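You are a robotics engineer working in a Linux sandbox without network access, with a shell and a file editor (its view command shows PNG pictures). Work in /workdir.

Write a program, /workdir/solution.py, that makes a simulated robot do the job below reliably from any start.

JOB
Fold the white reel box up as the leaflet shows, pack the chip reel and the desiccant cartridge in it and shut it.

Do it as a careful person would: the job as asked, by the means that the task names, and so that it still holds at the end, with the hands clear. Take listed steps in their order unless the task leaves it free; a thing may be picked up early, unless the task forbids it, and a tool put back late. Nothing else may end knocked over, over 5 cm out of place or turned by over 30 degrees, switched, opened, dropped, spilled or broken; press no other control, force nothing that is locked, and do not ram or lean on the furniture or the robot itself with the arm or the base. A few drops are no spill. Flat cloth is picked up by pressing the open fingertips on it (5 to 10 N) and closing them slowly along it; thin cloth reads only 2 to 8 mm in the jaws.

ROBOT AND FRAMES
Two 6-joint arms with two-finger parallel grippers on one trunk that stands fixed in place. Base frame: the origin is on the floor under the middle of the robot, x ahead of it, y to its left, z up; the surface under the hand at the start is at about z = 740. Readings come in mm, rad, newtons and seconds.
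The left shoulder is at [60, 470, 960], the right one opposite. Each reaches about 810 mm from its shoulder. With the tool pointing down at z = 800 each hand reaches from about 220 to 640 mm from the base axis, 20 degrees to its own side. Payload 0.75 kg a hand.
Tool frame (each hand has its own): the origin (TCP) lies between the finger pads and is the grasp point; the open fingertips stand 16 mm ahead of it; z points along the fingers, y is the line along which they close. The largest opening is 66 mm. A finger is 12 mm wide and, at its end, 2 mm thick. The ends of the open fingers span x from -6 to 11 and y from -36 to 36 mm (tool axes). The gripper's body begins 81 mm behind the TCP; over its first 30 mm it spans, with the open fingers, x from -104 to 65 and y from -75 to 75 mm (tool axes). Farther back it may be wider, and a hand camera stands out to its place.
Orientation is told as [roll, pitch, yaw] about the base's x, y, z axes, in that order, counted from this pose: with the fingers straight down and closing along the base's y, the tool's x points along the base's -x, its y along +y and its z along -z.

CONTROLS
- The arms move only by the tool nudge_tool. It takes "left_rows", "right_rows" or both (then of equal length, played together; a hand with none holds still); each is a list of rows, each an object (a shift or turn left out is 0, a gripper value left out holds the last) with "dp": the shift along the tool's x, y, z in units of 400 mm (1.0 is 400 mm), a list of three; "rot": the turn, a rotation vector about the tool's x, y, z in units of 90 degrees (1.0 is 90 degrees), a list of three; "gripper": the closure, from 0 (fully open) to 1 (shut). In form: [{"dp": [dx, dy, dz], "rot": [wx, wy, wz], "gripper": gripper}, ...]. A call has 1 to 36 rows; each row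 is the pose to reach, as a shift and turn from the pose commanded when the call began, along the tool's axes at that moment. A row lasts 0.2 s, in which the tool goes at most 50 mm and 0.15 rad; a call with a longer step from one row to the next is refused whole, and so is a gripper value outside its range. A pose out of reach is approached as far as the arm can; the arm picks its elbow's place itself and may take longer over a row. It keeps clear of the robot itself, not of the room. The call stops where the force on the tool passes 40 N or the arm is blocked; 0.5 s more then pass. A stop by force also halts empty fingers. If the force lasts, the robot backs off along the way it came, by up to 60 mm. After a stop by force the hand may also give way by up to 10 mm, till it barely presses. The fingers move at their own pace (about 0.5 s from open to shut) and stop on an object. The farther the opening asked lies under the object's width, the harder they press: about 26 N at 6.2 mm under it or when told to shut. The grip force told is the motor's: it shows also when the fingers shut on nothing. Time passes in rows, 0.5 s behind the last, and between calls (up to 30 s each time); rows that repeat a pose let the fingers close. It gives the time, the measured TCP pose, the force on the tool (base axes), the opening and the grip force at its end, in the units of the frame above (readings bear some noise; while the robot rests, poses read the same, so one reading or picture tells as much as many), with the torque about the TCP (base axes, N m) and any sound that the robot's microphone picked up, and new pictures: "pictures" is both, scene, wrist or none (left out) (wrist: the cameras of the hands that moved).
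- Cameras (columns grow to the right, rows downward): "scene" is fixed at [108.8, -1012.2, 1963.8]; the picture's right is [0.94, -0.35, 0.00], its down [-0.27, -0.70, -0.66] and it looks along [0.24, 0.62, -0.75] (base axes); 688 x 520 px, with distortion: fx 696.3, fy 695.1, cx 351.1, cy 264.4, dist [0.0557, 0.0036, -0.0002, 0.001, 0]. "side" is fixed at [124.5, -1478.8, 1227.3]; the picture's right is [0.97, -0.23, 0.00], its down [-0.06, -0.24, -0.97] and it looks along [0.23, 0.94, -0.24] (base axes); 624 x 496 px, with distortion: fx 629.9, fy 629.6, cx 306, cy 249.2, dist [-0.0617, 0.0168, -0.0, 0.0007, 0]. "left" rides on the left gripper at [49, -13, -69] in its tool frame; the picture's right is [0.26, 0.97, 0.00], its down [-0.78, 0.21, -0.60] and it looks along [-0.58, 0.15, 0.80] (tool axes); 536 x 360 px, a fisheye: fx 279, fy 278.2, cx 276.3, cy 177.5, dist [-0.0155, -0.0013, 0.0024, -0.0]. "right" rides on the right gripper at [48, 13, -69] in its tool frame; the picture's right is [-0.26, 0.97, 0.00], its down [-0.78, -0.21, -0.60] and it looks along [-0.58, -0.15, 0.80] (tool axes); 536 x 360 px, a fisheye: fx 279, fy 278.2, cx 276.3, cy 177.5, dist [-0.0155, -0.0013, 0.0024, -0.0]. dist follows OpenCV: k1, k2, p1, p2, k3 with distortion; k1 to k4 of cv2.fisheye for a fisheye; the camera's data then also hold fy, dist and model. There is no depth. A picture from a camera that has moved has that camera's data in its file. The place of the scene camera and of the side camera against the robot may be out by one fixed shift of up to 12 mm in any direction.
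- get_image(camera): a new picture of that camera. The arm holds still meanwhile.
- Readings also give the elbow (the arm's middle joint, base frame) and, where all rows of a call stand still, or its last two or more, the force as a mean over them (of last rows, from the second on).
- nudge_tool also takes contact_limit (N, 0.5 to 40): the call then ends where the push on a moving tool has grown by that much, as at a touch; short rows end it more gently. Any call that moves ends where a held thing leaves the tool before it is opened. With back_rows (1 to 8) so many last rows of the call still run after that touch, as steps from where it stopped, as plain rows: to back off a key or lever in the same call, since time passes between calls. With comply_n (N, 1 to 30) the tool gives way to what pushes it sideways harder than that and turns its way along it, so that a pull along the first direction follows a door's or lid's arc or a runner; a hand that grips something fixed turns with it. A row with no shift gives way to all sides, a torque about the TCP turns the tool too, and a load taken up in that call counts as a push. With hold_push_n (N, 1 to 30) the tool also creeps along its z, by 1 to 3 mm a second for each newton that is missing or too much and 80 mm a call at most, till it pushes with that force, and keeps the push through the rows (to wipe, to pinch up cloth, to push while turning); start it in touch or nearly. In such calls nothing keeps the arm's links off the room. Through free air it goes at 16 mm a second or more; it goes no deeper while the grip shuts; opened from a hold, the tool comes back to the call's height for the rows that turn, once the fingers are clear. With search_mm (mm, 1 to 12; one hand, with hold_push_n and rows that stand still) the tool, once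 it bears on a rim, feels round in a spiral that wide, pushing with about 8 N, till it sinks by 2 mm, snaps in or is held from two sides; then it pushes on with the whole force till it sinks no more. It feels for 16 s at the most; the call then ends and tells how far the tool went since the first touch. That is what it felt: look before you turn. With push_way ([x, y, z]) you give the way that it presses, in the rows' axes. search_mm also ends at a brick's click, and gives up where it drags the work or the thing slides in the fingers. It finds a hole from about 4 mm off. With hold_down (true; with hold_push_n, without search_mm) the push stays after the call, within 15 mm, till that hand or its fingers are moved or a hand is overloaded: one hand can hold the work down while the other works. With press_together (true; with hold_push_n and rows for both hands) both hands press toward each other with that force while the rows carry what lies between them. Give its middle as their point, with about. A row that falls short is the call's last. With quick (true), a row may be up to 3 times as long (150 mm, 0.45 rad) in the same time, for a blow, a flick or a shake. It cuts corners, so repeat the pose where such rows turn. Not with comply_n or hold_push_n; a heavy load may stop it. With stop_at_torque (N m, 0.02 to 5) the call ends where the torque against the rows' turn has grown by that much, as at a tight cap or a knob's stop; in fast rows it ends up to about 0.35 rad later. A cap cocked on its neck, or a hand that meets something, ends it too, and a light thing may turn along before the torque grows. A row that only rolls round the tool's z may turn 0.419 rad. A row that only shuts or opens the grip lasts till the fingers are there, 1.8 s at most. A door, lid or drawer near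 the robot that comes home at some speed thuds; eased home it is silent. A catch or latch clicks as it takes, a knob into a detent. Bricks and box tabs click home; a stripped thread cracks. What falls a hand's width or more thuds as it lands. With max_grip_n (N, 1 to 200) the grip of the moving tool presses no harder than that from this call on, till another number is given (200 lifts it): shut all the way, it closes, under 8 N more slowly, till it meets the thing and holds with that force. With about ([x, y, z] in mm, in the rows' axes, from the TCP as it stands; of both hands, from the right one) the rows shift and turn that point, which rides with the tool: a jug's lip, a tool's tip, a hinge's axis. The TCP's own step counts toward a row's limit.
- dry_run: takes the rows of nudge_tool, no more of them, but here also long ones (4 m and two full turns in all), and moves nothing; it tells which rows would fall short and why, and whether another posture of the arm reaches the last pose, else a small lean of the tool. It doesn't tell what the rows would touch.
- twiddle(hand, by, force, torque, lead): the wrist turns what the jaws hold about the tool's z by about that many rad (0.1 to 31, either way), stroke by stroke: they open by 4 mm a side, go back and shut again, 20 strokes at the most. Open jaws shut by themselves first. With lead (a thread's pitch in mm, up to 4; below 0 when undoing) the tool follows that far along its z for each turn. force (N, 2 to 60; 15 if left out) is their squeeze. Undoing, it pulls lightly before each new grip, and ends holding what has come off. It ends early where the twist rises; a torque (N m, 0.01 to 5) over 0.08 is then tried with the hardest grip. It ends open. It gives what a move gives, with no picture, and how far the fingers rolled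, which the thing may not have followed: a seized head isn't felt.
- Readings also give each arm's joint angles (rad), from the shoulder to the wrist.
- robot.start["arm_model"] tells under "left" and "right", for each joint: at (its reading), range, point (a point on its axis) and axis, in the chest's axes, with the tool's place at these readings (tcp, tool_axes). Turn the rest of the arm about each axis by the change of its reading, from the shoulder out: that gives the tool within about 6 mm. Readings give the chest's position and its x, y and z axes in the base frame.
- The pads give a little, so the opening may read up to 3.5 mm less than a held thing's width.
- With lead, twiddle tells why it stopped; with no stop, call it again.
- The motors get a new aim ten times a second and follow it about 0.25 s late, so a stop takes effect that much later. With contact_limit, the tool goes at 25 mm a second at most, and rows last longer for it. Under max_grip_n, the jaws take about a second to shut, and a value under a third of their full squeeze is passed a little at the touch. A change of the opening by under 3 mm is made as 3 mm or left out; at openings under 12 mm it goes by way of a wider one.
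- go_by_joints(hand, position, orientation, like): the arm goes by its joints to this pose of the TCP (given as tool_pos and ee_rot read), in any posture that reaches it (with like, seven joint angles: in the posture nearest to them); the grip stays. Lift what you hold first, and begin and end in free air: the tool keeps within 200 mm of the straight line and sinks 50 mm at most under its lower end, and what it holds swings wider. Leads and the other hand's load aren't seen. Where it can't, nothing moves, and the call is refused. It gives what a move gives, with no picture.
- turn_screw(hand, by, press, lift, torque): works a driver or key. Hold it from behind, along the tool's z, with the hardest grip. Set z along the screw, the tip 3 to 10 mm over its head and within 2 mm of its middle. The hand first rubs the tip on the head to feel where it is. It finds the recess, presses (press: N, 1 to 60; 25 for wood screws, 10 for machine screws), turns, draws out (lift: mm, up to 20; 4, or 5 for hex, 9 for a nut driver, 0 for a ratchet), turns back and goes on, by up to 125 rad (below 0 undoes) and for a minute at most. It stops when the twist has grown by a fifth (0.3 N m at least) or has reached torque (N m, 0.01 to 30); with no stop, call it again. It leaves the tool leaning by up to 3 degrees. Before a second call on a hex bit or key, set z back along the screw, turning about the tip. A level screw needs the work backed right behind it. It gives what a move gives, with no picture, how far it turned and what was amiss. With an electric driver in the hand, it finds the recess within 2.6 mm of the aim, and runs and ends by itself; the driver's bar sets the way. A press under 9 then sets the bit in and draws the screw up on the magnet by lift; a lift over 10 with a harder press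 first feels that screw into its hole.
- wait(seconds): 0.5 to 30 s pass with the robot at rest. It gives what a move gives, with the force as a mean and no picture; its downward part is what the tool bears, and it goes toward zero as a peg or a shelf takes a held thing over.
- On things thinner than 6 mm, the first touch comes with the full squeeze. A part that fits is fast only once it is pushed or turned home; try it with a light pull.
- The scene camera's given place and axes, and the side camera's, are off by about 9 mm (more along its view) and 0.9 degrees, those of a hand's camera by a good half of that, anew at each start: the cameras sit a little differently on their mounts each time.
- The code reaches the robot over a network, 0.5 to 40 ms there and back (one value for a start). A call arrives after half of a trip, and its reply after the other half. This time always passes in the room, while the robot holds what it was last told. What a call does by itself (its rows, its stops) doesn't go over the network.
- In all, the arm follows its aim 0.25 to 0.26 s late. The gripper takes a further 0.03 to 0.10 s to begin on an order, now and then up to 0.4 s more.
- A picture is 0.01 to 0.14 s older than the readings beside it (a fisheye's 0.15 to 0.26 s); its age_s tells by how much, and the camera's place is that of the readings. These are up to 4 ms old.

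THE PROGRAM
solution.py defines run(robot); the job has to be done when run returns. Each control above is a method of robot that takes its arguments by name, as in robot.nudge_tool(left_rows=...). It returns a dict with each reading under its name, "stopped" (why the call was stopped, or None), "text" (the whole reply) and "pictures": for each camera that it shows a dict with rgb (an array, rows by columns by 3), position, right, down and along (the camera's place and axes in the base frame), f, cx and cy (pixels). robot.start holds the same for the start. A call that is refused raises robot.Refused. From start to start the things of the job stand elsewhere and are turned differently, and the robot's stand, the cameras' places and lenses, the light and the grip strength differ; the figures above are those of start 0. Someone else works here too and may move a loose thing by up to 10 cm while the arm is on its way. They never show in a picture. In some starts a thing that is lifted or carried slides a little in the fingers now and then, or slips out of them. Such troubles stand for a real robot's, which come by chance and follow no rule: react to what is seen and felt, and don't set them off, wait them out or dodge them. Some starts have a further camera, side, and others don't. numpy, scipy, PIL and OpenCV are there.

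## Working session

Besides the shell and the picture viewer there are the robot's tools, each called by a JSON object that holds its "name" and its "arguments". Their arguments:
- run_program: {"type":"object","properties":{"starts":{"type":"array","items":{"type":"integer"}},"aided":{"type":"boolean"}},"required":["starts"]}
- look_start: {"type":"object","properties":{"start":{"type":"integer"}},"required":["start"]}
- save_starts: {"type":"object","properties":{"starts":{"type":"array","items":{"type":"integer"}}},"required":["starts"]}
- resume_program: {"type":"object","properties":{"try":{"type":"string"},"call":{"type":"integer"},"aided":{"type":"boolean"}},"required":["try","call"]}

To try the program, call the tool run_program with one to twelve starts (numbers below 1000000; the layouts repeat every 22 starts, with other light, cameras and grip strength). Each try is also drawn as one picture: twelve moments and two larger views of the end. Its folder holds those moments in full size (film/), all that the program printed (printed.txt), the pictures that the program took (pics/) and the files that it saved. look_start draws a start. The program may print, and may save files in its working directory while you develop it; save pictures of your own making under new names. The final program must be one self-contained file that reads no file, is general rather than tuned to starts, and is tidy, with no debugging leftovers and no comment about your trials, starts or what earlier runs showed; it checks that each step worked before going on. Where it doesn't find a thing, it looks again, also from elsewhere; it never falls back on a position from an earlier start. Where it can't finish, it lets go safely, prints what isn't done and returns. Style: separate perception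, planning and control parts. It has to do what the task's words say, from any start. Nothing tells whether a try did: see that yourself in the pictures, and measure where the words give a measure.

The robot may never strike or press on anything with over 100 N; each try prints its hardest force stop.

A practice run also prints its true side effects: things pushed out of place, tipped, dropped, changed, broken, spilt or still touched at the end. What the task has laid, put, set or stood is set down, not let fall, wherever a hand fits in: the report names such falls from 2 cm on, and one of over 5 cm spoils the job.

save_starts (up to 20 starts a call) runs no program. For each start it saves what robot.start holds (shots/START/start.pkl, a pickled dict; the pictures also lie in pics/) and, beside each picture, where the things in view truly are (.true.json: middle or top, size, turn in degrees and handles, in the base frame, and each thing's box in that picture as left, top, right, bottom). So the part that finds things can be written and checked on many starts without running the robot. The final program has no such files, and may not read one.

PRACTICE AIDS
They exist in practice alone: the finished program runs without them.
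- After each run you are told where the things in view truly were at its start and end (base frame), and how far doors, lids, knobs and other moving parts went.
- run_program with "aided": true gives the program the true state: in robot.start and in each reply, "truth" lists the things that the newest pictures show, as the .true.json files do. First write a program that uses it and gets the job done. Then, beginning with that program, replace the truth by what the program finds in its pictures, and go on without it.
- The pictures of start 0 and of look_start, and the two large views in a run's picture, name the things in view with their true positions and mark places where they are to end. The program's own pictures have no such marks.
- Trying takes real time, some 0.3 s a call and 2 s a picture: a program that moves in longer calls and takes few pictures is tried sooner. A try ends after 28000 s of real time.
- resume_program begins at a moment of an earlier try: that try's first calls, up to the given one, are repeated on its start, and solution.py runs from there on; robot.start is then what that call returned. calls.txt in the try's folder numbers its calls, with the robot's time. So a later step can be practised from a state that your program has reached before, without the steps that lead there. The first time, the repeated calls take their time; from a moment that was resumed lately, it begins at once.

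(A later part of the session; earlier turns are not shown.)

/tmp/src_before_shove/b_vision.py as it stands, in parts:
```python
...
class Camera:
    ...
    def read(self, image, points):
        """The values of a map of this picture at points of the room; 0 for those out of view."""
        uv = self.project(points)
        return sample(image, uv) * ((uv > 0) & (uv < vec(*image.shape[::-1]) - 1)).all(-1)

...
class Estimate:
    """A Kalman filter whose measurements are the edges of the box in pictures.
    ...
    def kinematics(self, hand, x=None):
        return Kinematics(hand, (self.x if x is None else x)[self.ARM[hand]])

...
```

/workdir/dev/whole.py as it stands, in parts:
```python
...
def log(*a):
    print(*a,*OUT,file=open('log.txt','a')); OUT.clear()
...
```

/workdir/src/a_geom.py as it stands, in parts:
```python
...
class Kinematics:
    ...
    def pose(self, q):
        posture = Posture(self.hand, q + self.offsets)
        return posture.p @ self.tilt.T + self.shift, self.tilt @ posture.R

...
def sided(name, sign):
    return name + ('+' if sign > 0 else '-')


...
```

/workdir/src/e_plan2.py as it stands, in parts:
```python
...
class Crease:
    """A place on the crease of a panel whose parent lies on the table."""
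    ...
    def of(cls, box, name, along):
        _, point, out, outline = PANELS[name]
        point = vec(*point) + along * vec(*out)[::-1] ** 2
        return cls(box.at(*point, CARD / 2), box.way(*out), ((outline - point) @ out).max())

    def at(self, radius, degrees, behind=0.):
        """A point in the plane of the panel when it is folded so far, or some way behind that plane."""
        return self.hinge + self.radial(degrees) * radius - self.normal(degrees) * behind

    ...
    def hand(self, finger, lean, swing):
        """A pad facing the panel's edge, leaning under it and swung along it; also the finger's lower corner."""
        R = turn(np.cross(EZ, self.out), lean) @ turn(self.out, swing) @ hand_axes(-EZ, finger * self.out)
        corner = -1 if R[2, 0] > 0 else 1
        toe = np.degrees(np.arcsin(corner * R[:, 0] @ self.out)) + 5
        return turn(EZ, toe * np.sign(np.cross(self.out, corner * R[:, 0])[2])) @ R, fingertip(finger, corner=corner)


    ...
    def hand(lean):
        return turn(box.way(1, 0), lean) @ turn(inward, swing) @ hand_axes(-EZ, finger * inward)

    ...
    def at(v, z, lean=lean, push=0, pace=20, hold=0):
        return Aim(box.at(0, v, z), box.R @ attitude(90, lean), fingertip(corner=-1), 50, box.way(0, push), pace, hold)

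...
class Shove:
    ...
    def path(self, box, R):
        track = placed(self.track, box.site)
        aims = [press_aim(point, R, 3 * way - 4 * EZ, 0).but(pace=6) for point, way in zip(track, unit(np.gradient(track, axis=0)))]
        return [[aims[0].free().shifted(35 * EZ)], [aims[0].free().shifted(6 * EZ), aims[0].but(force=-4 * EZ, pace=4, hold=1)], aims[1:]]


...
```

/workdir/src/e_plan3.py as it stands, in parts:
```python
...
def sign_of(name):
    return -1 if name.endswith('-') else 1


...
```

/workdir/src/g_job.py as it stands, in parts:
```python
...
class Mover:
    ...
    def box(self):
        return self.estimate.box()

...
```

View /workdir/runs/127_start48/film.png

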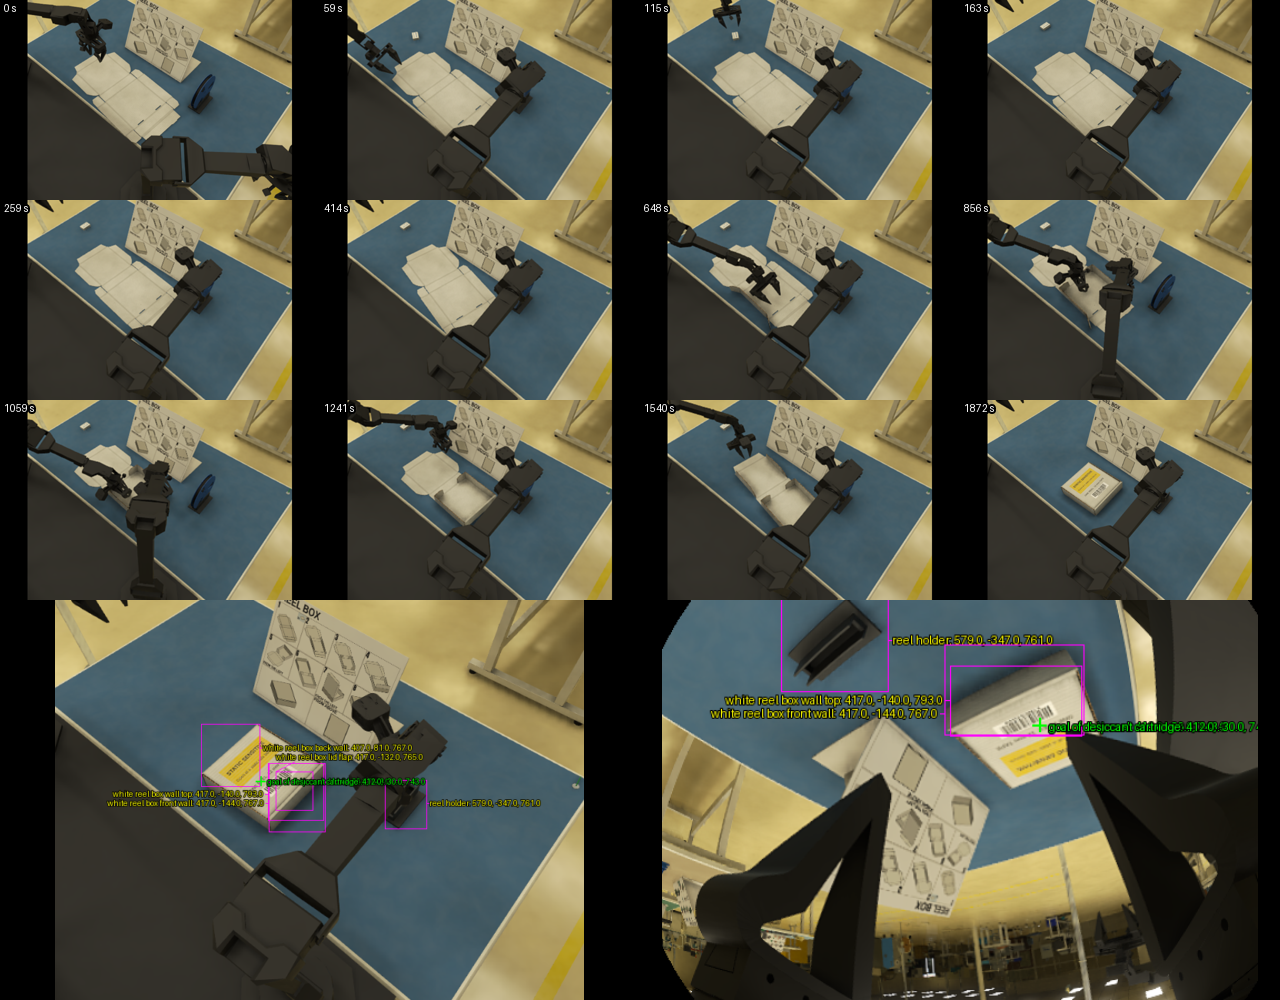

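```bash
cd /workdir && cat dev/tx.py; python3 dev/tx.py 127_start48 135 262 r | cut -c1-200
```

```text
# usage: tx.py RUN_startN from to [hand]: the readings of calls, in the box's frame
import sys,re,pickle,numpy as np
d='/workdir/runs/'+sys.argv[1]; lo,hi=int(sys.argv[2]),int(sys.argv[3]); h=sys.argv[4] if len(sys.argv)>4 else 'right'
for b in re.split(r'\n(?=#\d+ )','\n'+open(d+'/texts.txt').read())[1:]:
    n=int(re.match(r'#(\d+)',b)[1])
    if lo<=n<=hi and 'nudge' in b.split('\n')[0]:
        g=lambda k:(re.search(k+r':? ?(\[[^\]]*\]|[-\d.]+)',b) or [0,''])[1]
        print(n,b.split('\n')[0].split(' ',2)[2].replace('_rows','').replace("'",''),'w',g(h+'_gripper_width'),'p',g(h+'_tool_pos'),'F',g(h+'_ft_force'),'click'*b.count('click'),(re.search(r'stopped in row \d+|held thing',b) or [''])[0])
135 {right: 20} w  p  F   
136 {left: 21} w  p  F   
137 {right: 13} w  p  F   
140 {left: 4} w  p  F   
141 {left: 1} w  p  F   
144 {right: 3} w  p  F   
145 {right: 2} w  p  F   
146 {right: 1} w  p  F   
147 {right: 1} w  p  F   
148 {right: 1} w  p  F   
149 {right: 11} w  p  F   
150 {left: 11} w  p  F   
151 {left: 21} w  p  F   
152 {right: 11} w  p  F   
153 {left: 12} w  p  F   
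156 {left: 12} w  p  F   
157 {left: 20} w  p  F   
158 {right: 12} w  p  F   
161 {left: 4} w  p  F   
162 {left: 1} w  p  F   
165 {right: 3} w  p  F   
166 {right: 2} w  p  F   
167 {right: 1} w  p  F   
168 {right: 1} w  p  F   
169 {right: 1} w  p  F   
170 {right: 11} w  p  F   
171 {left: 11} w  p  F   
172 {left: 20} w  p  F   
173 {right: 15} w  p  F   
174 {left: 12} w  p  F   
177 {left: 12} w  p  F   
178 {left: 19} w  p  F   
179 {right: 32} w  p  F   
182 {left: 4} w  p  F   
183 {left: 1} w  p  F   
186 {right: 3} w  p  F   
187 {right: 2} w  p  F   
188 {right: 1} w  p  F   
189 {right: 1} w  p  F   
190 {right: 1} w  p  F   
191 {right: 11} w  p  F   
192 {left: 11} w  p  F   
193 {left: 18} w  p  F   
194 {right: 32} w  p  F   
195 {left: 12} w  p  F   
198 {left: 12} w  p  F   
199 {left: 19} w  p  F   
200 {right: 32} w  p  F   
203 {left: 4} w  p  F   
204 {left: 1} w  p  F   
207 {right: 3} w  p  F   
208 {right: 2} w  p  F   
209 {right: 1} w  p  F   
210 {right: 1} w  p  F   
211 {right: 1} w  p  F   
212 {right: 1} w  p  F   
213 {right: 11} w  p  F   
214 {left: 11} w  p  F   
215 {left: 18} w  p  F   
216 {right: 32} w  p  F   
217 {left: 12} w  p  F   
220 {left: 12} w  p  F   
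221 {left: 21} w  p  F   
222 {right: 34} w  p  F   
225 {left: 4} w  p  F   
226 {left: 1} w  p  F   
229 {right: 3} w  p  F   
230 {right: 2} w  p  F   
231 {right: 1} w  p  F   
232 {right: 1} w  p  F   
233 {right: 1} w  p  F   
234 {right: 1} w  p  F   
235 {left: 11} w  p  F   
236 {right: 11} w  p  F   
237 {left: 19} w  p  F   
238 {right: 30} w  p  F   
239 {left: 12} w  p  F   
242 {left: 12} w  p  F   
243 {left: 16} w  p  F   
244 {right: 14} w  p  F   
247 {left: 4} w  p  F   
248 {left: 1} w  p  F   
251 {right: 3} w  p  F   
252 {right: 2} w  p  F   
253 {right: 1} w  p  F   
254 {right: 27} w  p  F   
255 {right: 15} w  p  F   
256 {left: 2} w  p  F   
257 {right: 14} w  p  F   
258 {left: 15} w  p  F   
259 {left: 12} w  p  F   
262 {left: 12} w  p  F   
```

```bash
cd /workdir && cat src/f_control.py
```

```text
# ======================================================================================================
# Control: soft joints with friction, driven through nudge_tool
# ======================================================================================================

def sag_and_slack(q):
    """How far gravity and friction keep each joint from its command."""
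    upper, fore = np.sin(q[1] + ELBOW_OFFSET), np.sin(q[1] + q[2])
    return (vec(0, .0035 + .017 * upper + .006 * fore, .001 + .007 * fore, 0, .001, 0),
            vec(.0022, .0075 + .0105 * max(upper, 0), .0068, .001, .0038, .0005))


class Stopped(Failure):
    """The robot ended a move early."""


class Arm:
    """What one arm was last told, and which way the friction in each of its joints stands."""

    def __init__(self, hand):
        self.hand, self.gap, self.rub, self.bias = hand, OPEN, np.zeros(6), np.zeros(6)
        self.aim = self.q = self.command = None
        self.adrift = False

    def lead(self, q, force=np.zeros(3), tip=np.zeros(3)):
        """The joint command that brings the arm to q and lets it push there."""
        posture, (sag, slack) = Posture(self.hand, q), sag_and_slack(q)
        self.rub, self.q = np.clip(self.rub + (q - self.q) / .002, -1, 1), q
        push = posture.jacobian(posture.p + posture.R @ tip) @ force / STIFFNESS
        return np.clip(q - sag + slack * self.rub + push + self.bias, LOWEST - .08, HIGHEST)


class Rig:
    """Moves the hands to poses in the frame of the estimate, and takes pictures."""

    def __init__(self, robot, estimate):
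        self.robot, self.estimate, self.reading = robot, estimate, robot.start
        self.arms, self.mounts, self.clicks = {hand: Arm(hand) for hand in HANDS}, {}, 0
        for hand in HANDS:
            self._resume(hand)

    def read_pose(self, hand):
        return vec(*self.reading[hand + '_tool_pos']), Rotation.from_euler('xyz', self.reading[hand + '_ee_rot']).as_matrix() @ HAND_DOWN

    def joints(self, hand):
        return inverse(hand, *self.read_pose(hand))[0]

    def width(self, hand):
        return self.reading[hand + '_gripper_width']

    def aim(self, hand):
        return self.arms[hand].aim

    def actual(self, hand):
        """The last aim, moved to where the hand has got to."""
        aim, (p, R) = self.aim(hand), self.estimate.kinematics(hand).pose(self.joints(hand))
        return aim.but(point=p + R @ aim.tip, R=R)

    def _resume(self, hand):
        """Take the present pose as the commanded one, as the robot does after a stop."""
        arm = self.arms[hand]
        arm.q = arm.command = self.joints(hand)
        arm.bias, arm.adrift = np.zeros(6), True
        arm.aim = Aim(*self.estimate.kinematics(hand).pose(arm.q), np.zeros(3), arm.gap).by(arm.aim.tip if arm.aim else fingertip())

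    def synchronise(self, hand, rise=0.):
        """Command a pose outright, so that later rows count from a known one."""
        arm, (p, R) = self.arms[hand], self.read_pose(hand)
        arm.q = self.joints(hand)
        arm.command = arm.lead(inverse(hand, p + rise * EZ, R)[0])
        self._command(hand)
        arm.aim = Aim(*self.estimate.kinematics(hand).pose(arm.q), np.zeros(3), arm.gap).by(arm.aim.tip)

    def _command(self, hand):
        goal = Posture(hand, self.arms[hand].command)
        angles = Rotation.from_matrix(goal.R @ HAND_DOWN).as_euler('xyz')
        self.reading = self.robot.go_by_joints(hand=hand, position=goal.p.tolist(), orientation=angles.tolist(),
                                               like=list(self.reading[hand + '_joint angles']))
        self.arms[hand].adrift = False

    def move(self, hand, *aims, **options):
        self.move_both({hand: aims}, **options)

    def move_both(self, paths, **options):
        commands = {}
        for hand, aims in paths.items():
            arm, kinematics, rows = self.arms[hand], self.estimate.kinematics(hand), rows_between(self.aim(hand), aims)
            joints, margins = kinematics.joints(*stacked(rows)[:2])
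            if margins.min() < -.06 or abs(np.diff([arm.q, *joints], axis=0)).max() > 1.2:
                raise Unreachable(f'the {hand} hand cannot reach')
            commands[hand] = list(zip(joints, rows))
        for hand, aims in paths.items():
            arm = self.arms[hand]
            commands[hand] = [(arm.lead(q, row.force, row.tip), row.gap) for q, row in commands[hand]]
            arm.aim, arm.adrift = aims[-1].but(), arm.adrift or 'hold_push_n' in options
        self._play(commands, options)

    def push(self, hand, force, way):
        """Push from where the hand has got to, with the joints ready to move along a way."""
        arm, aim = self.arms[hand], self.actual(hand)
        arm.q, arm.aim = self.estimate.kinematics(hand).joints(aim.tcp - 3 * way, aim.R)[0], aim
        self.move(hand, aim.but(force=force))

    def relax(self, hand):
        """Stop pushing, and stay where the hand has got to."""
        self.move(hand, self.actual(hand).free().but(hold=2))

    def insist(self, hand, gain=1.):
        """Add what each joint lags behind to the commands that follow, until the hand lets up."""
        arm = self.arms[hand]
        arm.bias = arm.bias + gain * np.clip(arm.q - self.joints(hand), -.035, .035)

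    def let_up(self, hand):
        self.arms[hand].bias = np.zeros(6)

    def wait(self, seconds):
        self.reading = self.robot.wait(seconds=seconds)

    def lag(self, hand):
        return self.aim(hand).point - self.actual(hand).point

    def travel(self, hand, postures, goal):
        """Follow joint angles through free air to an aim."""
        arm = self.arms[hand]
        self.let_up(hand)
        commands = [(arm.lead(q), goal.gap) for q in postures + postures[-1:] * goal.hold]
        arm.aim = goal.free()
        if commands:
            self._play({hand: commands}, {})
        if arm.adrift or np.linalg.norm(self.lag(hand)) > 8:
            with suppress(self.robot.Refused):
                self._command(hand)

    def _play(self, commands, options):
        steps = {hand: [] for hand in commands}
        last = {hand: self.arms[hand].command for hand in commands}
        for i in range(max(len(rows) for rows in commands.values())):
            wanted = {hand: rows[min(i, len(rows) - 1)] for hand, rows in commands.items()}
            ends = [(Posture(hand, last[hand]), Posture(hand, q)) for hand, (q, _) in wanted.items()]
            parts = 1 + int(max(max(np.linalg.norm(a.p - b.p) / 46, np.linalg.norm(rotvec(a.R.T @ b.R)) / .14) for a, b in ends))
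            for hand, (q, gap) in wanted.items():
                steps[hand] += [(between, gap) for between in np.linspace(last[hand], q, parts + 1)[1:]]
                last[hand] = q
        for first in range(0, len(steps[hand]), 36):
            rows = {hand + '_rows': self._rows(self.arms[hand], part[first:first + 36]) for hand, part in steps.items()}
            self.reading = self.robot.nudge_tool(**rows, **options)
            self.clicks += self.reading['text'].count('click')
            stop, short = self.reading['stopped'], 'out of reach' in self.reading['text']
            if stop and 'held thing' in stop:
                row = re.search(r'row (\d+)', stop)
                return self._play_on(steps, first + (int(row[1]) if row else 36), options)
            if stop or short:
                for hand in HANDS:
                    self._resume(hand)
                raise Stopped(stop or 'a pose was out of reach')

    def _play_on(self, steps, done, options):
        """The robot also stops where card merely slides out from between the fingers: play the remaining rows."""
        rest = {hand: rows[min(done, len(rows)) - 1:] for hand, rows in steps.items()}
        for hand in sorted(HANDS, key=steps.__contains__):
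            if hand in steps:
                self.arms[hand].command, self.arms[hand].gap = steps[hand][max(len(steps[hand]) - len(rest[hand]) - 1, 0)]
            try:
                self._command(hand)
            except self.robot.Refused:
                self.arms[hand].command, self.arms[hand].adrift = self.joints(hand), True
        self._play(rest, options)

    @staticmethod
    def _rows(arm, steps):
        origin, rows = Posture(arm.hand, arm.command), []
        for q, gap in steps:
            posture = Posture(arm.hand, q)
            rows.append({'dp': ((posture.p - origin.p) @ origin.R / 400).tolist(),
                         'rot': (rotvec(origin.R.T @ posture.R) / (np.pi / 2)).tolist()})
            if abs(gap - arm.gap) >= 3 or gap != arm.gap and gap in (0, OPEN):
                rows[-1]['gripper'], arm.gap = float(np.clip(1 - gap / OPEN, 0, 1)), gap
            arm.command = q
        return rows

    def balls(self, hand):
        return arm_balls(self.estimate.kinematics(hand), self.joints(hand), self.aim(hand).gap)

    def shot(self, source):
        """A new picture, once the arms have come to rest."""
        self.wait(.5)
        camera = Camera(self.robot.get_image(camera=source)['pictures'][source])
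        if source not in HANDS:
            shot = Shot(source, camera)
            for hand in HANDS:
                shot.tones.hide(self.estimate.camera(shot)[0], *self.balls(hand))
            return shot
        p, R = self.read_pose(source)
        mount, share = self.mounts.get(source, (None, 0))
        if share < .93 and self.width(source) > OPEN - 1:
            fitted = fit_mount(camera.moved(R.T, -R.T @ p), self.width(source))
            mount, share = self.mounts[source] = fitted if fitted[1] >= share else (mount, share)
        camera.p, camera.R = mount.p, mount.R
        return Shot(source, camera, self.joints(source))
```

```bash
cd /workdir && cat dev/shim.py dev/free.py dev/whole.py | cut -c1-260; ls runs/127_start48; grep -n -A6 '^#146 ' runs/127_start48/texts.txt | cut -c1-600; cat dev/dragan.py
```

```text
import pickle, base64, traceback
np.set_printoptions(suppress=True, precision=1, linewidth=200)
class Count:
    def __init__(s,robot,n=0): s._r=robot; s.n=n; s.start=robot.start; s.Refused=robot.Refused; s.T={}; s.new=set(); s.note(robot.start)
    def note(s,r):
        s.new=set()
        for t in r.get('truth',[]): n=t['name'].replace('white reel box','').strip(); s.T[n]=t; s.new.add(n)
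        return r
    def __getattr__(s,k):
        f=getattr(s._r,k)
        def call(**a):
            s.n+=1; r=f(**a); open('texts.txt','a').write('#%d %s %s\n%s\n'%(s.n,k,{x:len(v) if isinstance(v,list) else v for x,v in a.items()},r.get('text','')[:1500])); return s.note(r)
        return call
TN={'side+':'right side','side-':'left side','back ear+':'right back ear','back ear-':'left back ear','front ear+':'right front ear','front ear-':'left front ear','front':'front wall','top':'wall top','inner':'inner wall','back':'back wall','lid':'lid','wing+'
DEV=dict(marks={},shots=[],log=[])
def true_box():
    r=DEV['robot']; b=r.T['']; c=vec(*b['centre']); y=np.radians(b['yaw'])
    if 'lid' in r.new and 'back wall' in r.T:
        d=vec(*r.T['back wall' if abs(r.T['back wall']['now'])>2 else 'lid']['pivot'])-c; y2=np.arctan2(d[1],d[0])-np.pi/2
        if abs(wrap(y2-y))<0.012: y=y+wrap(y2-y)/2
    return Box(c[0],c[1],y,{k:r.T[v]['now'] for k,v in TN.items() if v in r.T})
def say(*names):
    r=DEV['robot']; b=r.T.get('')
    if b is None: return ''
    return '[%d %d y%d%s '%(*b['centre'][:2],b['yaw'],' TILT%s z%d'%(b['tilt'],b['centre'][2]) if b['tilt'] else '')+' '.join('%s=%s%s'%(n,r.T[TN[n]]['now'] if TN[n] in r.T else '','' if TN[n] in r.new else '?') for n in names)+']'
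def mark(name,job):
    r=job.rig.robot; job.rig.robot=None; reading=job.rig.reading; job.rig.reading={k:v for k,v in reading.items() if k not in('pictures','text','truth')}
    for m,_ in job.rig.mounts.values(): m.rgb=None
    DEV['marks'][name]=dict(n=r.n,T=dict(r.T),job=freeze(job),step=DEV.get('step',0)); job.rig.robot=r; job.rig.reading=reading
    pickle.dump(DEV['marks'],open('marks.pkl','wb'))
def freeze(o):
    if type(o).__name__ in globals() and hasattr(o,'__dict__') and type(o) is globals()[type(o).__name__]: return ('@obj',type(o).__name__,id(o),freeze(o.__dict__))
    if isinstance(o,dict): return {k:freeze(v) for k,v in o.items()}
    if isinstance(o,(list,tuple)): return type(o)(freeze(v) for v in o)
    return o.copy() if isinstance(o,np.ndarray) else o
def thaw(o,memo):
    if isinstance(o,tuple) and len(o)==4 and isinstance(o[0],str) and o[0]=='@obj':
        if o[2] not in memo: memo[o[2]]=object.__new__(globals()[o[1]]); memo[o[2]].__dict__.update(thaw(o[3],memo))
        return memo[o[2]]
    if isinstance(o,dict): return {k:thaw(v,memo) for k,v in o.items()}
    if isinstance(o,(list,tuple)): return type(o)(thaw(v,memo) for v in o)
    return o
_play0=Rig._play
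def _play(s,commands,options):
    _play0(s,commands,options)
    for h in commands:
        a=s.arms[h]; DEV['log'].append(dict(h=h,cmd=a.command.copy(),q=a.q.copy(),rub=a.rub.copy(),meas=s.joints(h),force=a.aim.force,z=a.aim.point[2],F=s.reading[h+'_ft_force'],M=s.reading[h+'_moment'],n=s.robot.n))
Rig._play=_play
_shot0=Rig.shot
def _shot(s,source):
    sh=_shot0(s,source); r=s.robot; cam=dict(sh.camera.__dict__); cam['rgb']=cv2.imencode('.png',cam['rgb'])[1]
    tb=true_box() if '' in r.T else None
    DEV['shots'].append(dict(n=r.n,source=source,cam=cam,q=sh.q,x=s.estimate.x.copy(),P=s.estimate.P.copy(),T={k:v for k,v in r.T.items()},new=set(r.new),true=tb and (tb.origin,tb.yaw,tb.angles))); return sh
Rig.shot=_shot
def run(robot):
    st=pickle.loads(base64.b64decode(STATE)) if 'STATE' in globals() else None
    r=DEV['robot']=Count(robot,st['n'] if st else 0); job=None
    if st:
        r.T={**st['T'],**r.T}; job=thaw(st['job'],{}); job.rig.robot=r; job.rig.reading=robot.start; job.estimate.__dict__.setdefault('outcomes',()); job.planner.__dict__.setdefault('setbacks',0); DEV['step']=st['step']
    try: trial(r,job)
    except Exception: print(' < '.join('%s:%d'%(f.name,f.lineno) for f in traceback.extract_tb(__import__('sys').exc_info()[2])[:0:-1] if f.name[0]!='_'),traceback.format_exc().splitlines()[-1][:200])
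    pickle.dump((DEV['shots'],DEV['log']),open('rec.pkl','wb'))
SYNC=False
import time
OUT=[]; WATCH=[]; SYNC=globals().get('SYNC',True)
def log(*a):
    print(*a,*OUT,file=open('log.txt','a')); OUT.clear()
def aided(): return '' in DEV['robot'].T and not DEV.get('fake')
def place_err(job):
    if not aided(): return ''
    t=true_box(); e=job.box; return 'E(%.0f,%.0f,%.1f)'%(*(e.origin-t.origin)[:2],np.degrees(wrap(e.yaw-t.yaw)))
def angles(job,names):
    r=DEV['robot']; return ' '.join('%s=%.0f~%.0f/%s%s'%(n,job.angle(n),job.estimate.angle_spread(n),r.T[TN[n]]['now'] if TN[n] in r.T else '','' if TN[n] in r.new else '?') for n in names)
def wrapped(cls,name):
    def deco(f):
        old=getattr(cls,name); setattr(cls,name,lambda s,*a,**k:f(old,s,*a,**k))
    return deco
@wrapped(Count,'note')
def _(old,s,r):
    t=r.get('text','') if hasattr(r,'get') else ''
    for m in re.findall(r'click|thud|crack|out of reach|held thing',t): OUT.append('<%s>'%m)
    if hasattr(r,'get') and r.get('stopped') and 'held' not in r['stopped']: OUT.append('<STOP %s>'%r['stopped'][:50])
    return old(s,r)
@wrapped(Estimate,'update')
def _(old,s,shot,*a,**k):
    f=old(s,shot,*a,**k)
    if s is DEV['job'].estimate and shot is not None: OUT.append('%s%d:%s'%(shot.source[0],len(DEV['shots'])-1,'%.2f'%f.share() if f else 'X'))
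    return f
@wrapped(Worker,'begin')
def _(old,s,step,*a,**k):
    p,st=old(s,step,*a,**k); OUT.append('{%.2f %s %s %s}'%(p.ease,p.hand[0],''.join('%s%s'%(k[0],v) for k,v in p.way.path.keywords.items() if k in('along','finger','swing','lean','heading')),place_err(s))); return p,st
def skill(name):
    @wrapped(Worker,name)
    def _(old,s,*a,**k):
        r=DEV['robot']; top=not DEV.get('depth'); DEV['depth']=DEV.get('depth',0)+1
        if OUT: log('  ')
        if top and name!='lay': mark(str(r.n),s)
        head='#%d t%.0f %s %s'%(r.n,s.rig.reading['clock'],name,' '.join(str(x) if not isinstance(x,float) else '%.0f'%x for x in a if isinstance(x,(str,int,float))))
        if name in('carry','shove'): head+=' to %.0f %.0f %.0f'%(*a[-1][:2],np.degrees(a[-1][2]))
        try: return old(s,*a,**k)
        except Exception as e: OUT.append('!!%s'%e); raise
        finally: DEV['depth']-=1; log(head)
for n in 'carry shove roll tilt fold turn_ear curl tuck seat_tabs raise_lid lay_in transfer nudge_reel close_lid'.split(): skill(n)
@wrapped(Observer,'inspect')
def _(old,s,*names,**k):
    try: return old(s,*names,**k)
    finally:
        line='   => '+angles(s,names)+' '+place_err(s)+say()
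        if aided():
            t=true_box(); r=DEV['robot']
            for n in HINGES:
                d=abs(t.angles[n]-s.angle(n))
                if TN[n] in r.new and d>(4 if n in names else 6):
                    line+=' OFF %s %.0f/%.0f'%(n,s.angle(n),t.angles[n])
                    if SYNC: s.estimate.expect_angle(n,t.angles[n],2)
            if SYNC and (np.linalg.norm(t.origin-s.box.origin)>15 or abs(wrap(t.yaw-s.box.yaw))>.06): line+=' OFF place'; s.estimate.expect_place(*t.origin[:2],s.box.yaw+wrap(t.yaw-s.box.yaw),4,.02)
        log(line)
@wrapped(Observer,'get_bearings')
def _(old,s):
    v=old(s); T=DEV['robot'].T; log('bearings',place_err(s),say(),'edge',s.planner.edge*vec(1,100))
    for n,k in(('reel','chip reel'),('cartridge','desiccant cartridge'),('leaflet','box leaflet')):
        log('  ',n,s.things[n]*vec(1,1,57.3),*((T[k]['centre'],T[k]['yaw']) if k in T else ()))
    return v
_fs=fit_site
def fit_site(v,sh,site,sp):
    r=_fs(v,sh,site,sp)
    if len(v)<3: OUT.append('fit(%.0f,%.0f,%.0f q%.2f)'%(*(r[0]-site)*vec(1,1,57),r[1].max()))
    return r
@wrapped(Observer,'seen_in_box')
def _(old,s,name):
    r=old(s,name); T=DEV['robot'].T; k='chip reel' if name=='reel' else 'desiccant cartridge'
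    log('   => in box',r,*((true_box().local(vec(*T[k]['centre'])).round(),) if aided() else ())); return r
def steps_of(job):
    return list(job.steps().values())
def trial(robot,job):
    job=DEV['job']=job or Job(robot); t=time.process_time()
    try:
        for DEV['step'],step in list(enumerate(steps_of(job)))[DEV.get('step',0):globals().get('LAST',99)]: step()
    finally: log('END #%d t%.0f cpu%.0f'%(robot.n,job.rig.reading['clock'],time.process_time()-t),angles(job,HINGES)); print('step',DEV['step'])
calls.txt
film
film.png
log.txt
marks.pkl
pics
printed.txt
rec.pkl
solution.py
texts.txt
2455:#146 nudge_tool {'right_rows': 1}
2456-clock: 274.6
2457-left_tool_pos: [280.4, -133.1, 769.0]
2458-left_ee_rot: [-0.437, -0.018, 0.356]
2459-left_ft_force: [2.0, -7.4, 14.8]
2460-left_moment: [0.71, 0.37, -0.05]
2461-left_gripper_width: 65.5
exec(open('/workdir/dev/lib.py').read())
import glob
def S_(*a): return re.sub(r'\[ ','[',re.sub(' +',' ',re.sub(r'\.(?=[ \]])','',' '.join(map(str,a)))))
for run in sum((sorted(glob.glob('/workdir/runs/'+a.replace('_','_start'))) for a in sys.argv[1:]),[]):
  S,L=pickle.load(open(f'{run}/rec.pkl','rb')); D=re.findall(r'#(\d+) t\d+ shove (.*)',open(f'{run}/log.txt').read())
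  for n,rest in D:
    n=int(n)
    if '!!' in rest: print(run.split('start')[-1],n,rest[:18],rest[rest.index('!!'):][:40]); continue
    n0=min([e['n'] for e in L if e['n']>n and e['force'][2]<-.5]+[1e9])
    a=[s for s in S if s['n']<=n0][-1]; b=[s for s in S if s['n']>n0][0]; A,B=(Box(*s['true'][0][:2],s['true'][1]) for s in(a,b)); print(S_(run.split('start')[-1],n,rest[:16],(A.site*vec(1,1,57.3)).round(),(B.site*vec(1,1,57.3)).round()))
    for h in HANDS:
        K=Kinematics(h,a['x'][Estimate.ARM[h]]); l=[e for e in L if n<e['n']<b['n'] and e['h']==h and e['force'][2]<-.5]
        if not l: continue
        R=K.pose(l[-1]['q'])[1]; tip=pressing_tip(R,0)[0]; f=lambda q:(lambda p,R:p+R@tip)(*K.pose(q)); P=np.array([f(e['meas']) for e in l]); p0=A.local(P[0]); Q=np.array([f(e['q']) for e in l])
        print(S_('   ',h[0],p0[:2].round(),'one' if tip[1] else 'two','ax',(R[:,2]@A.R*100)[:2].round(),'slip',((P[-1]-P[0]-B.at(*p0)+A.at(*p0))@B.R)[:2].round(),'lag',((Q-P)[-1]@B.R)[:2].round(),'z',P[:,2]-740,'F',np.round([e['F'][2] for e in l])))
```

```bash
cd /workdir && cat dev/lib.py | cut -c1-200; cat > dev/rollan.py <<'EOF'
exec(open('/workdir/dev/lib.py').read())
import glob
def S_(*a): return re.sub(r'\[ ','[',re.sub(' +',' ',re.sub(r'\.(?=[ \]])','',' '.join(map(str,a)))))
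for run in sum((sorted(glob.glob('/workdir/runs/'+a.replace('_','_start'))) for a in sys.argv[1:]),[]):
  if not os.path.exists(f'{run}/log.txt'): continue
  D=re.findall(r'#(\d+) t\d+ roll (\S+) (.*)',open(f'{run}/log.txt').read())
  if not D: continue
  S,L=pickle.load(open(f'{run}/rec.pkl','rb')); used=0
  for n,name,rest in D:
    n=max(int(n),used); m=re.search(r'\{(\S+) (\w) a(-?\d+)f(-?\d)s(-?\d+) ?(\S*)\}',rest)
    if not m: continue
    h='left' if m[2]=='l' else 'right'; al,f,sw=int(m[3]),int(m[4]),int(m[5])
    pin=[e['n'] for e in L if e['n']>n and e['h']!=h and e['force'][2]<-6.5][0]
    l=[e for e in L if e['n']>pin and e['h']==h]; a=[s for s in S if s['n']<=l[0]['n']][-1]
    k=1
    while abs(l[k]['force'][2]+2)<1.6 and np.linalg.norm(l[k]['force'])>5: k+=1
    l=l[:k+('!!' not in rest)]; used=l[-1]['n']
    E=Estimate(); E.x=a['x']; B=E.box(); K=E.kinematics(h); c=Crease.of(B,sided('side',-sign_of(name)),al); R,tip=c.hand(f,12.,sw)
    P=np.array([(lambda p,R:p+R@tip)(*K.pose(e['meas'])) for e in l]); edge=c.at(c.length,0)
    print(S_(run.split('/')[-1].replace('start',''),l[0]['n'],name,m[2],al,f,sw,m[6],edge[:2].round(),'b',(edge-P)@c.out,'z',P[:,2]-740,'Fz',np.round([e['F'][2] for e in l]),'FAIL' if '!!' in rest else ''))
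EOF
sed -i '1a import os' dev/rollan.py; python3 dev/rollan.py '12[0-9]_*' '11[0-9]_*'
```

```text
import pickle,json,time,sys,glob,os
for f in sorted(glob.glob('/workdir/src/[a-y]_*.py')): exec(compile(open(f).read(),f,'exec'))
np.set_printoptions(precision=1,suppress=True,linewidth=200)
def load_start(s):
    d=pickle.load(open(f'/workdir/shots/{s}/start.pkl','rb')); T={}
    for c in d['pictures']:
        for t in json.load(open(f'/workdir/shots/{s}/pics/000_{c}.true.json'))['things']: T[t['name']]=t
    return d,T
def overlay(est,shot,scale=1.5,x=None):
    cam,_=est.camera(shot,x); e=Edges(est.box(x),cam); off,found,cov=e.measure(shot.tones,3); found=found>.13; im=cv2.resize(cam.rgb[...,::-1],None,fx=scale,fy=scale)
    for p,o,f,c in zip(e.uv,off,found,cov): cv2.circle(im,tuple(int(v) for v in (p+.5)*scale),1+int(scale>1.6),(128,128,128) if c else (0,200,0) if f and abs(o)<1.5 else (0,0,255) if f else (255,0,255
    return im
def sheet(ims,cols,name='a'):
    H=max(i.shape[0] for i in ims); W=max(i.shape[1] for i in ims); S=np.zeros((H*-(-len(ims)//cols),W*cols,3),np.uint8)
    for k,i in enumerate(ims): S[k//cols*H:k//cols*H+i.shape[0],k%cols*W:k%cols*W+i.shape[1]]=i
    cv2.imwrite(f'/workdir/v/{name}.png',S)
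def load_rec(run,only=None):
    S,L=pickle.load(open(f'/workdir/runs/{run}/rec.pkl','rb')); out=[]
    for i,s in enumerate(S):
        if only is not None and i not in only: out.append(s); continue
        cam=object.__new__(Camera); cam.__dict__.update(s['cam']); cam.rgb=cv2.imdecode(s['cam']['rgb'],1)
        est=Estimate(); est.x,est.P=s['x'].copy(),s['P'].copy(); s['est']=est; s['shot']=Shot(s['source'],cam,s['q']); out.append(s)
    return out
def thaw(o,memo):
    if isinstance(o,tuple) and len(o)==4 and isinstance(o[0],str) and o[0]=='@obj':
        if o[2] not in memo: memo[o[2]]=object.__new__(globals()[o[1]]); memo[o[2]].__dict__.update(thaw(o[3],memo))
        return memo[o[2]]
    if isinstance(o,dict): return {k:thaw(v,memo) for k,v in o.items()}
    if isinstance(o,(list,tuple)): return type(o)(thaw(v,memo) for v in o)
    return o
def load_job(run,mark=None):
    M=pickle.load(open(f'/workdir/runs/{run}/marks.pkl','rb'))
    if not str(mark).isdigit(): mark=re.search(r'#(\d+) t\d+ '+mark,open(f'/workdir/runs/{run}/log.txt').read())[1]
    j=thaw(M[str(mark)]['job'],{}); j.estimate.__dict__.setdefault('outcomes',()); j.planner.__dict__.setdefault('setbacks',0); return j
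def S_(*a): return re.sub(r'\[ ','[',re.sub(' +',' ',re.sub(r'\.(?=[ \]])','',' '.join(map(str,a)))))
def D_(site): return S_((site*vec(1,1,57.3)).round())
122_26 235 side+ r -85 -1 0 E(-1,-0,-0.1) [271 4] b [-7.5 -3 1.2 1.5 71.5] z [0 0.5 0.5 0.6 144.4] Fz [10 2 7 8 -1] 
122_26 256 side+ r -85 -1 -12 E(-1,-1,-0.2) [269 5] b [-7.3 0.9 1.1 69.4] z [0.9 0.9 0.9 144.1] Fz [9 6 11 -2] 
122_26 276 side+ r -85 -1 -12 E(-1,-3,0.2) [267 6] b [-6.8 2.1 2.5 55.8] z [0.9 1 1.1 144.1] Fz [10 6 9 0] 
122_28 84 side+ l 40 1 0 E(3,1,0.6) [278 33] b [-6.7 0.4 0.7 67.8] z [1 1.2 1.1 145.6] Fz [14 4 5 -1] 
122_28 104 side+ l 40 1 0 E(3,4,-0.2) [278 31] b [-6.1 2.1 2.4 52.6] z [0.9 1 0.8 145.1] Fz [12 4 6 0] 
122_30 105 side+ r 0 1 0 E(-0,0,-0.7) [323 -26] b [-7.8 -0.3 -0.1 46.6] z [0.5 0.5 0.5 145.2] Fz [8 6 9 2] 
122_31 116 side+ l 40 1 0 E(-0,3,-0.2) [284 32] b [-6.5 -5.9 1.6 2.1 45.4] z [-0.1 0.1 0.5 0.7 144.4] Fz [12 11 5 7 2] 
122_32 142 side+ r 40 1 0 E(0,-1,-0.7) [303 -81] b [-5.7 0.1 0.8 46 ] z [1.1 1.7 1 146.3] Fz [11 5 12 6] 
122_33 97 side+ r -40 1 0 E(3,-4,-0.7) [285 51] b [-7.8 -3.8 0.3 0.3 78 ] z [0.2 0.2 0.2 0.1 141 ] Fz [11 6 4 5 -2] 
122_33 137 side+ l 40 -1 0 E(3,-6,-0.4) [284 86] b [-8 1.1 2.1 2.1 50.6] z [1.1 1.6 1.2 1.6 146.3] Fz [14 2 6 8 1] 
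122_36 158 side+ r 40 -1 0 E(-6,1,-0.5) [258 -119] b [-5.9 -4 0.9 1.1 46.2] z [1.2 1.2 1.6 1.6 147.3] Fz [14 11 6 11 1] 
122_37 116 side+ l -40 1 12 E(-5,-2,-0.2) [293 -81] b [-6.9 -4.2 -3 -0 1 1.2 41.6] z [0.5 0.6 0.7 0.6 0.4 0.4 143.4] Fz [8 10 8 6 7 8 1] 
122_39 66 side+ l 40 1 -12 E(-3,0,0.4) [276 154] b [-7.9 -7.2 1.3 1.4 61.8] z [1.1 1.1 2.2 1.9 148.9] Fz [10 13 2 6 -5] 
122_42 293 side+ l 40 1 0 E(2,2,0.2) [283 21] b [-6.1 1.1 1.5 44.8] z [0.5 0.6 0.7 144.3] Fz [10 4 8 3] 
126_38 461 side+ l 0 1 12 E(-4,-1,0.2) [322 -60] b [-5.5 1 1.2 73.6] z [0.8 1.3 1.2 141.5] Fz [10 8 12 -2] 
126_38 554 side+ l 85 1 -12 E(-4,0,-0.0) [322 82] b [-7.4 0.4 1.3 1.5 51.9] z [1 1.3 1.1 1.2 145.4] Fz [11 4 10 10 2] 
127_48 144 side- r -85 -1 24 E(-2,-3,-0.0) [564 -157] b [-4.2 1.4 3.1 5.2 6.6] z [-0.1 0.5 0.4 0.4 0.5] Fz [8 -4 -5 -5 -5] FAIL
127_48 165 side- r -85 -1 24 E(-2,-2,-0.0) [557 -168] b [-5.9 0.9 3 5.2 6.7] z [0.5 0.7 0.8 0.9 0.7] Fz [8 -4 -5 -6 -6] FAIL
127_48 186 side- r -40 1 24 E(-1,-1,0.1) [557 -135] b [-4.4 1.4 3.5 5.4 7.9] z [0.8 1 1 1 1.1] Fz [9 -5 -6 -5 -5] FAIL
127_48 207 side- r -40 1 24 E(-2,-1,-0.5) [547 -148] b [-3.3 1.1 2.6 3.8 5.7 6.8] z [1 1.2 1 1.4 1.6 1.7] Fz [9 -4 -4 -6 -5 -6] FAIL
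127_48 229 side- r -85 1 0 E(-1,-2,0.1) [528 -205] b [-4 1.1 2.3 4.1 5.1 6.3] z [0.5 0.9 1.6 2 2.3 2.6] Fz [11 -4 -3 -4 -4 -5] FAIL
127_48 251 side- r 40 -1 24 E(-2,-1,0.1) [539 -87] b [-4 0.7 1.1 50.4] z [0.5 0.9 1 142.5] Fz [11 -4 -6 -0] 
```

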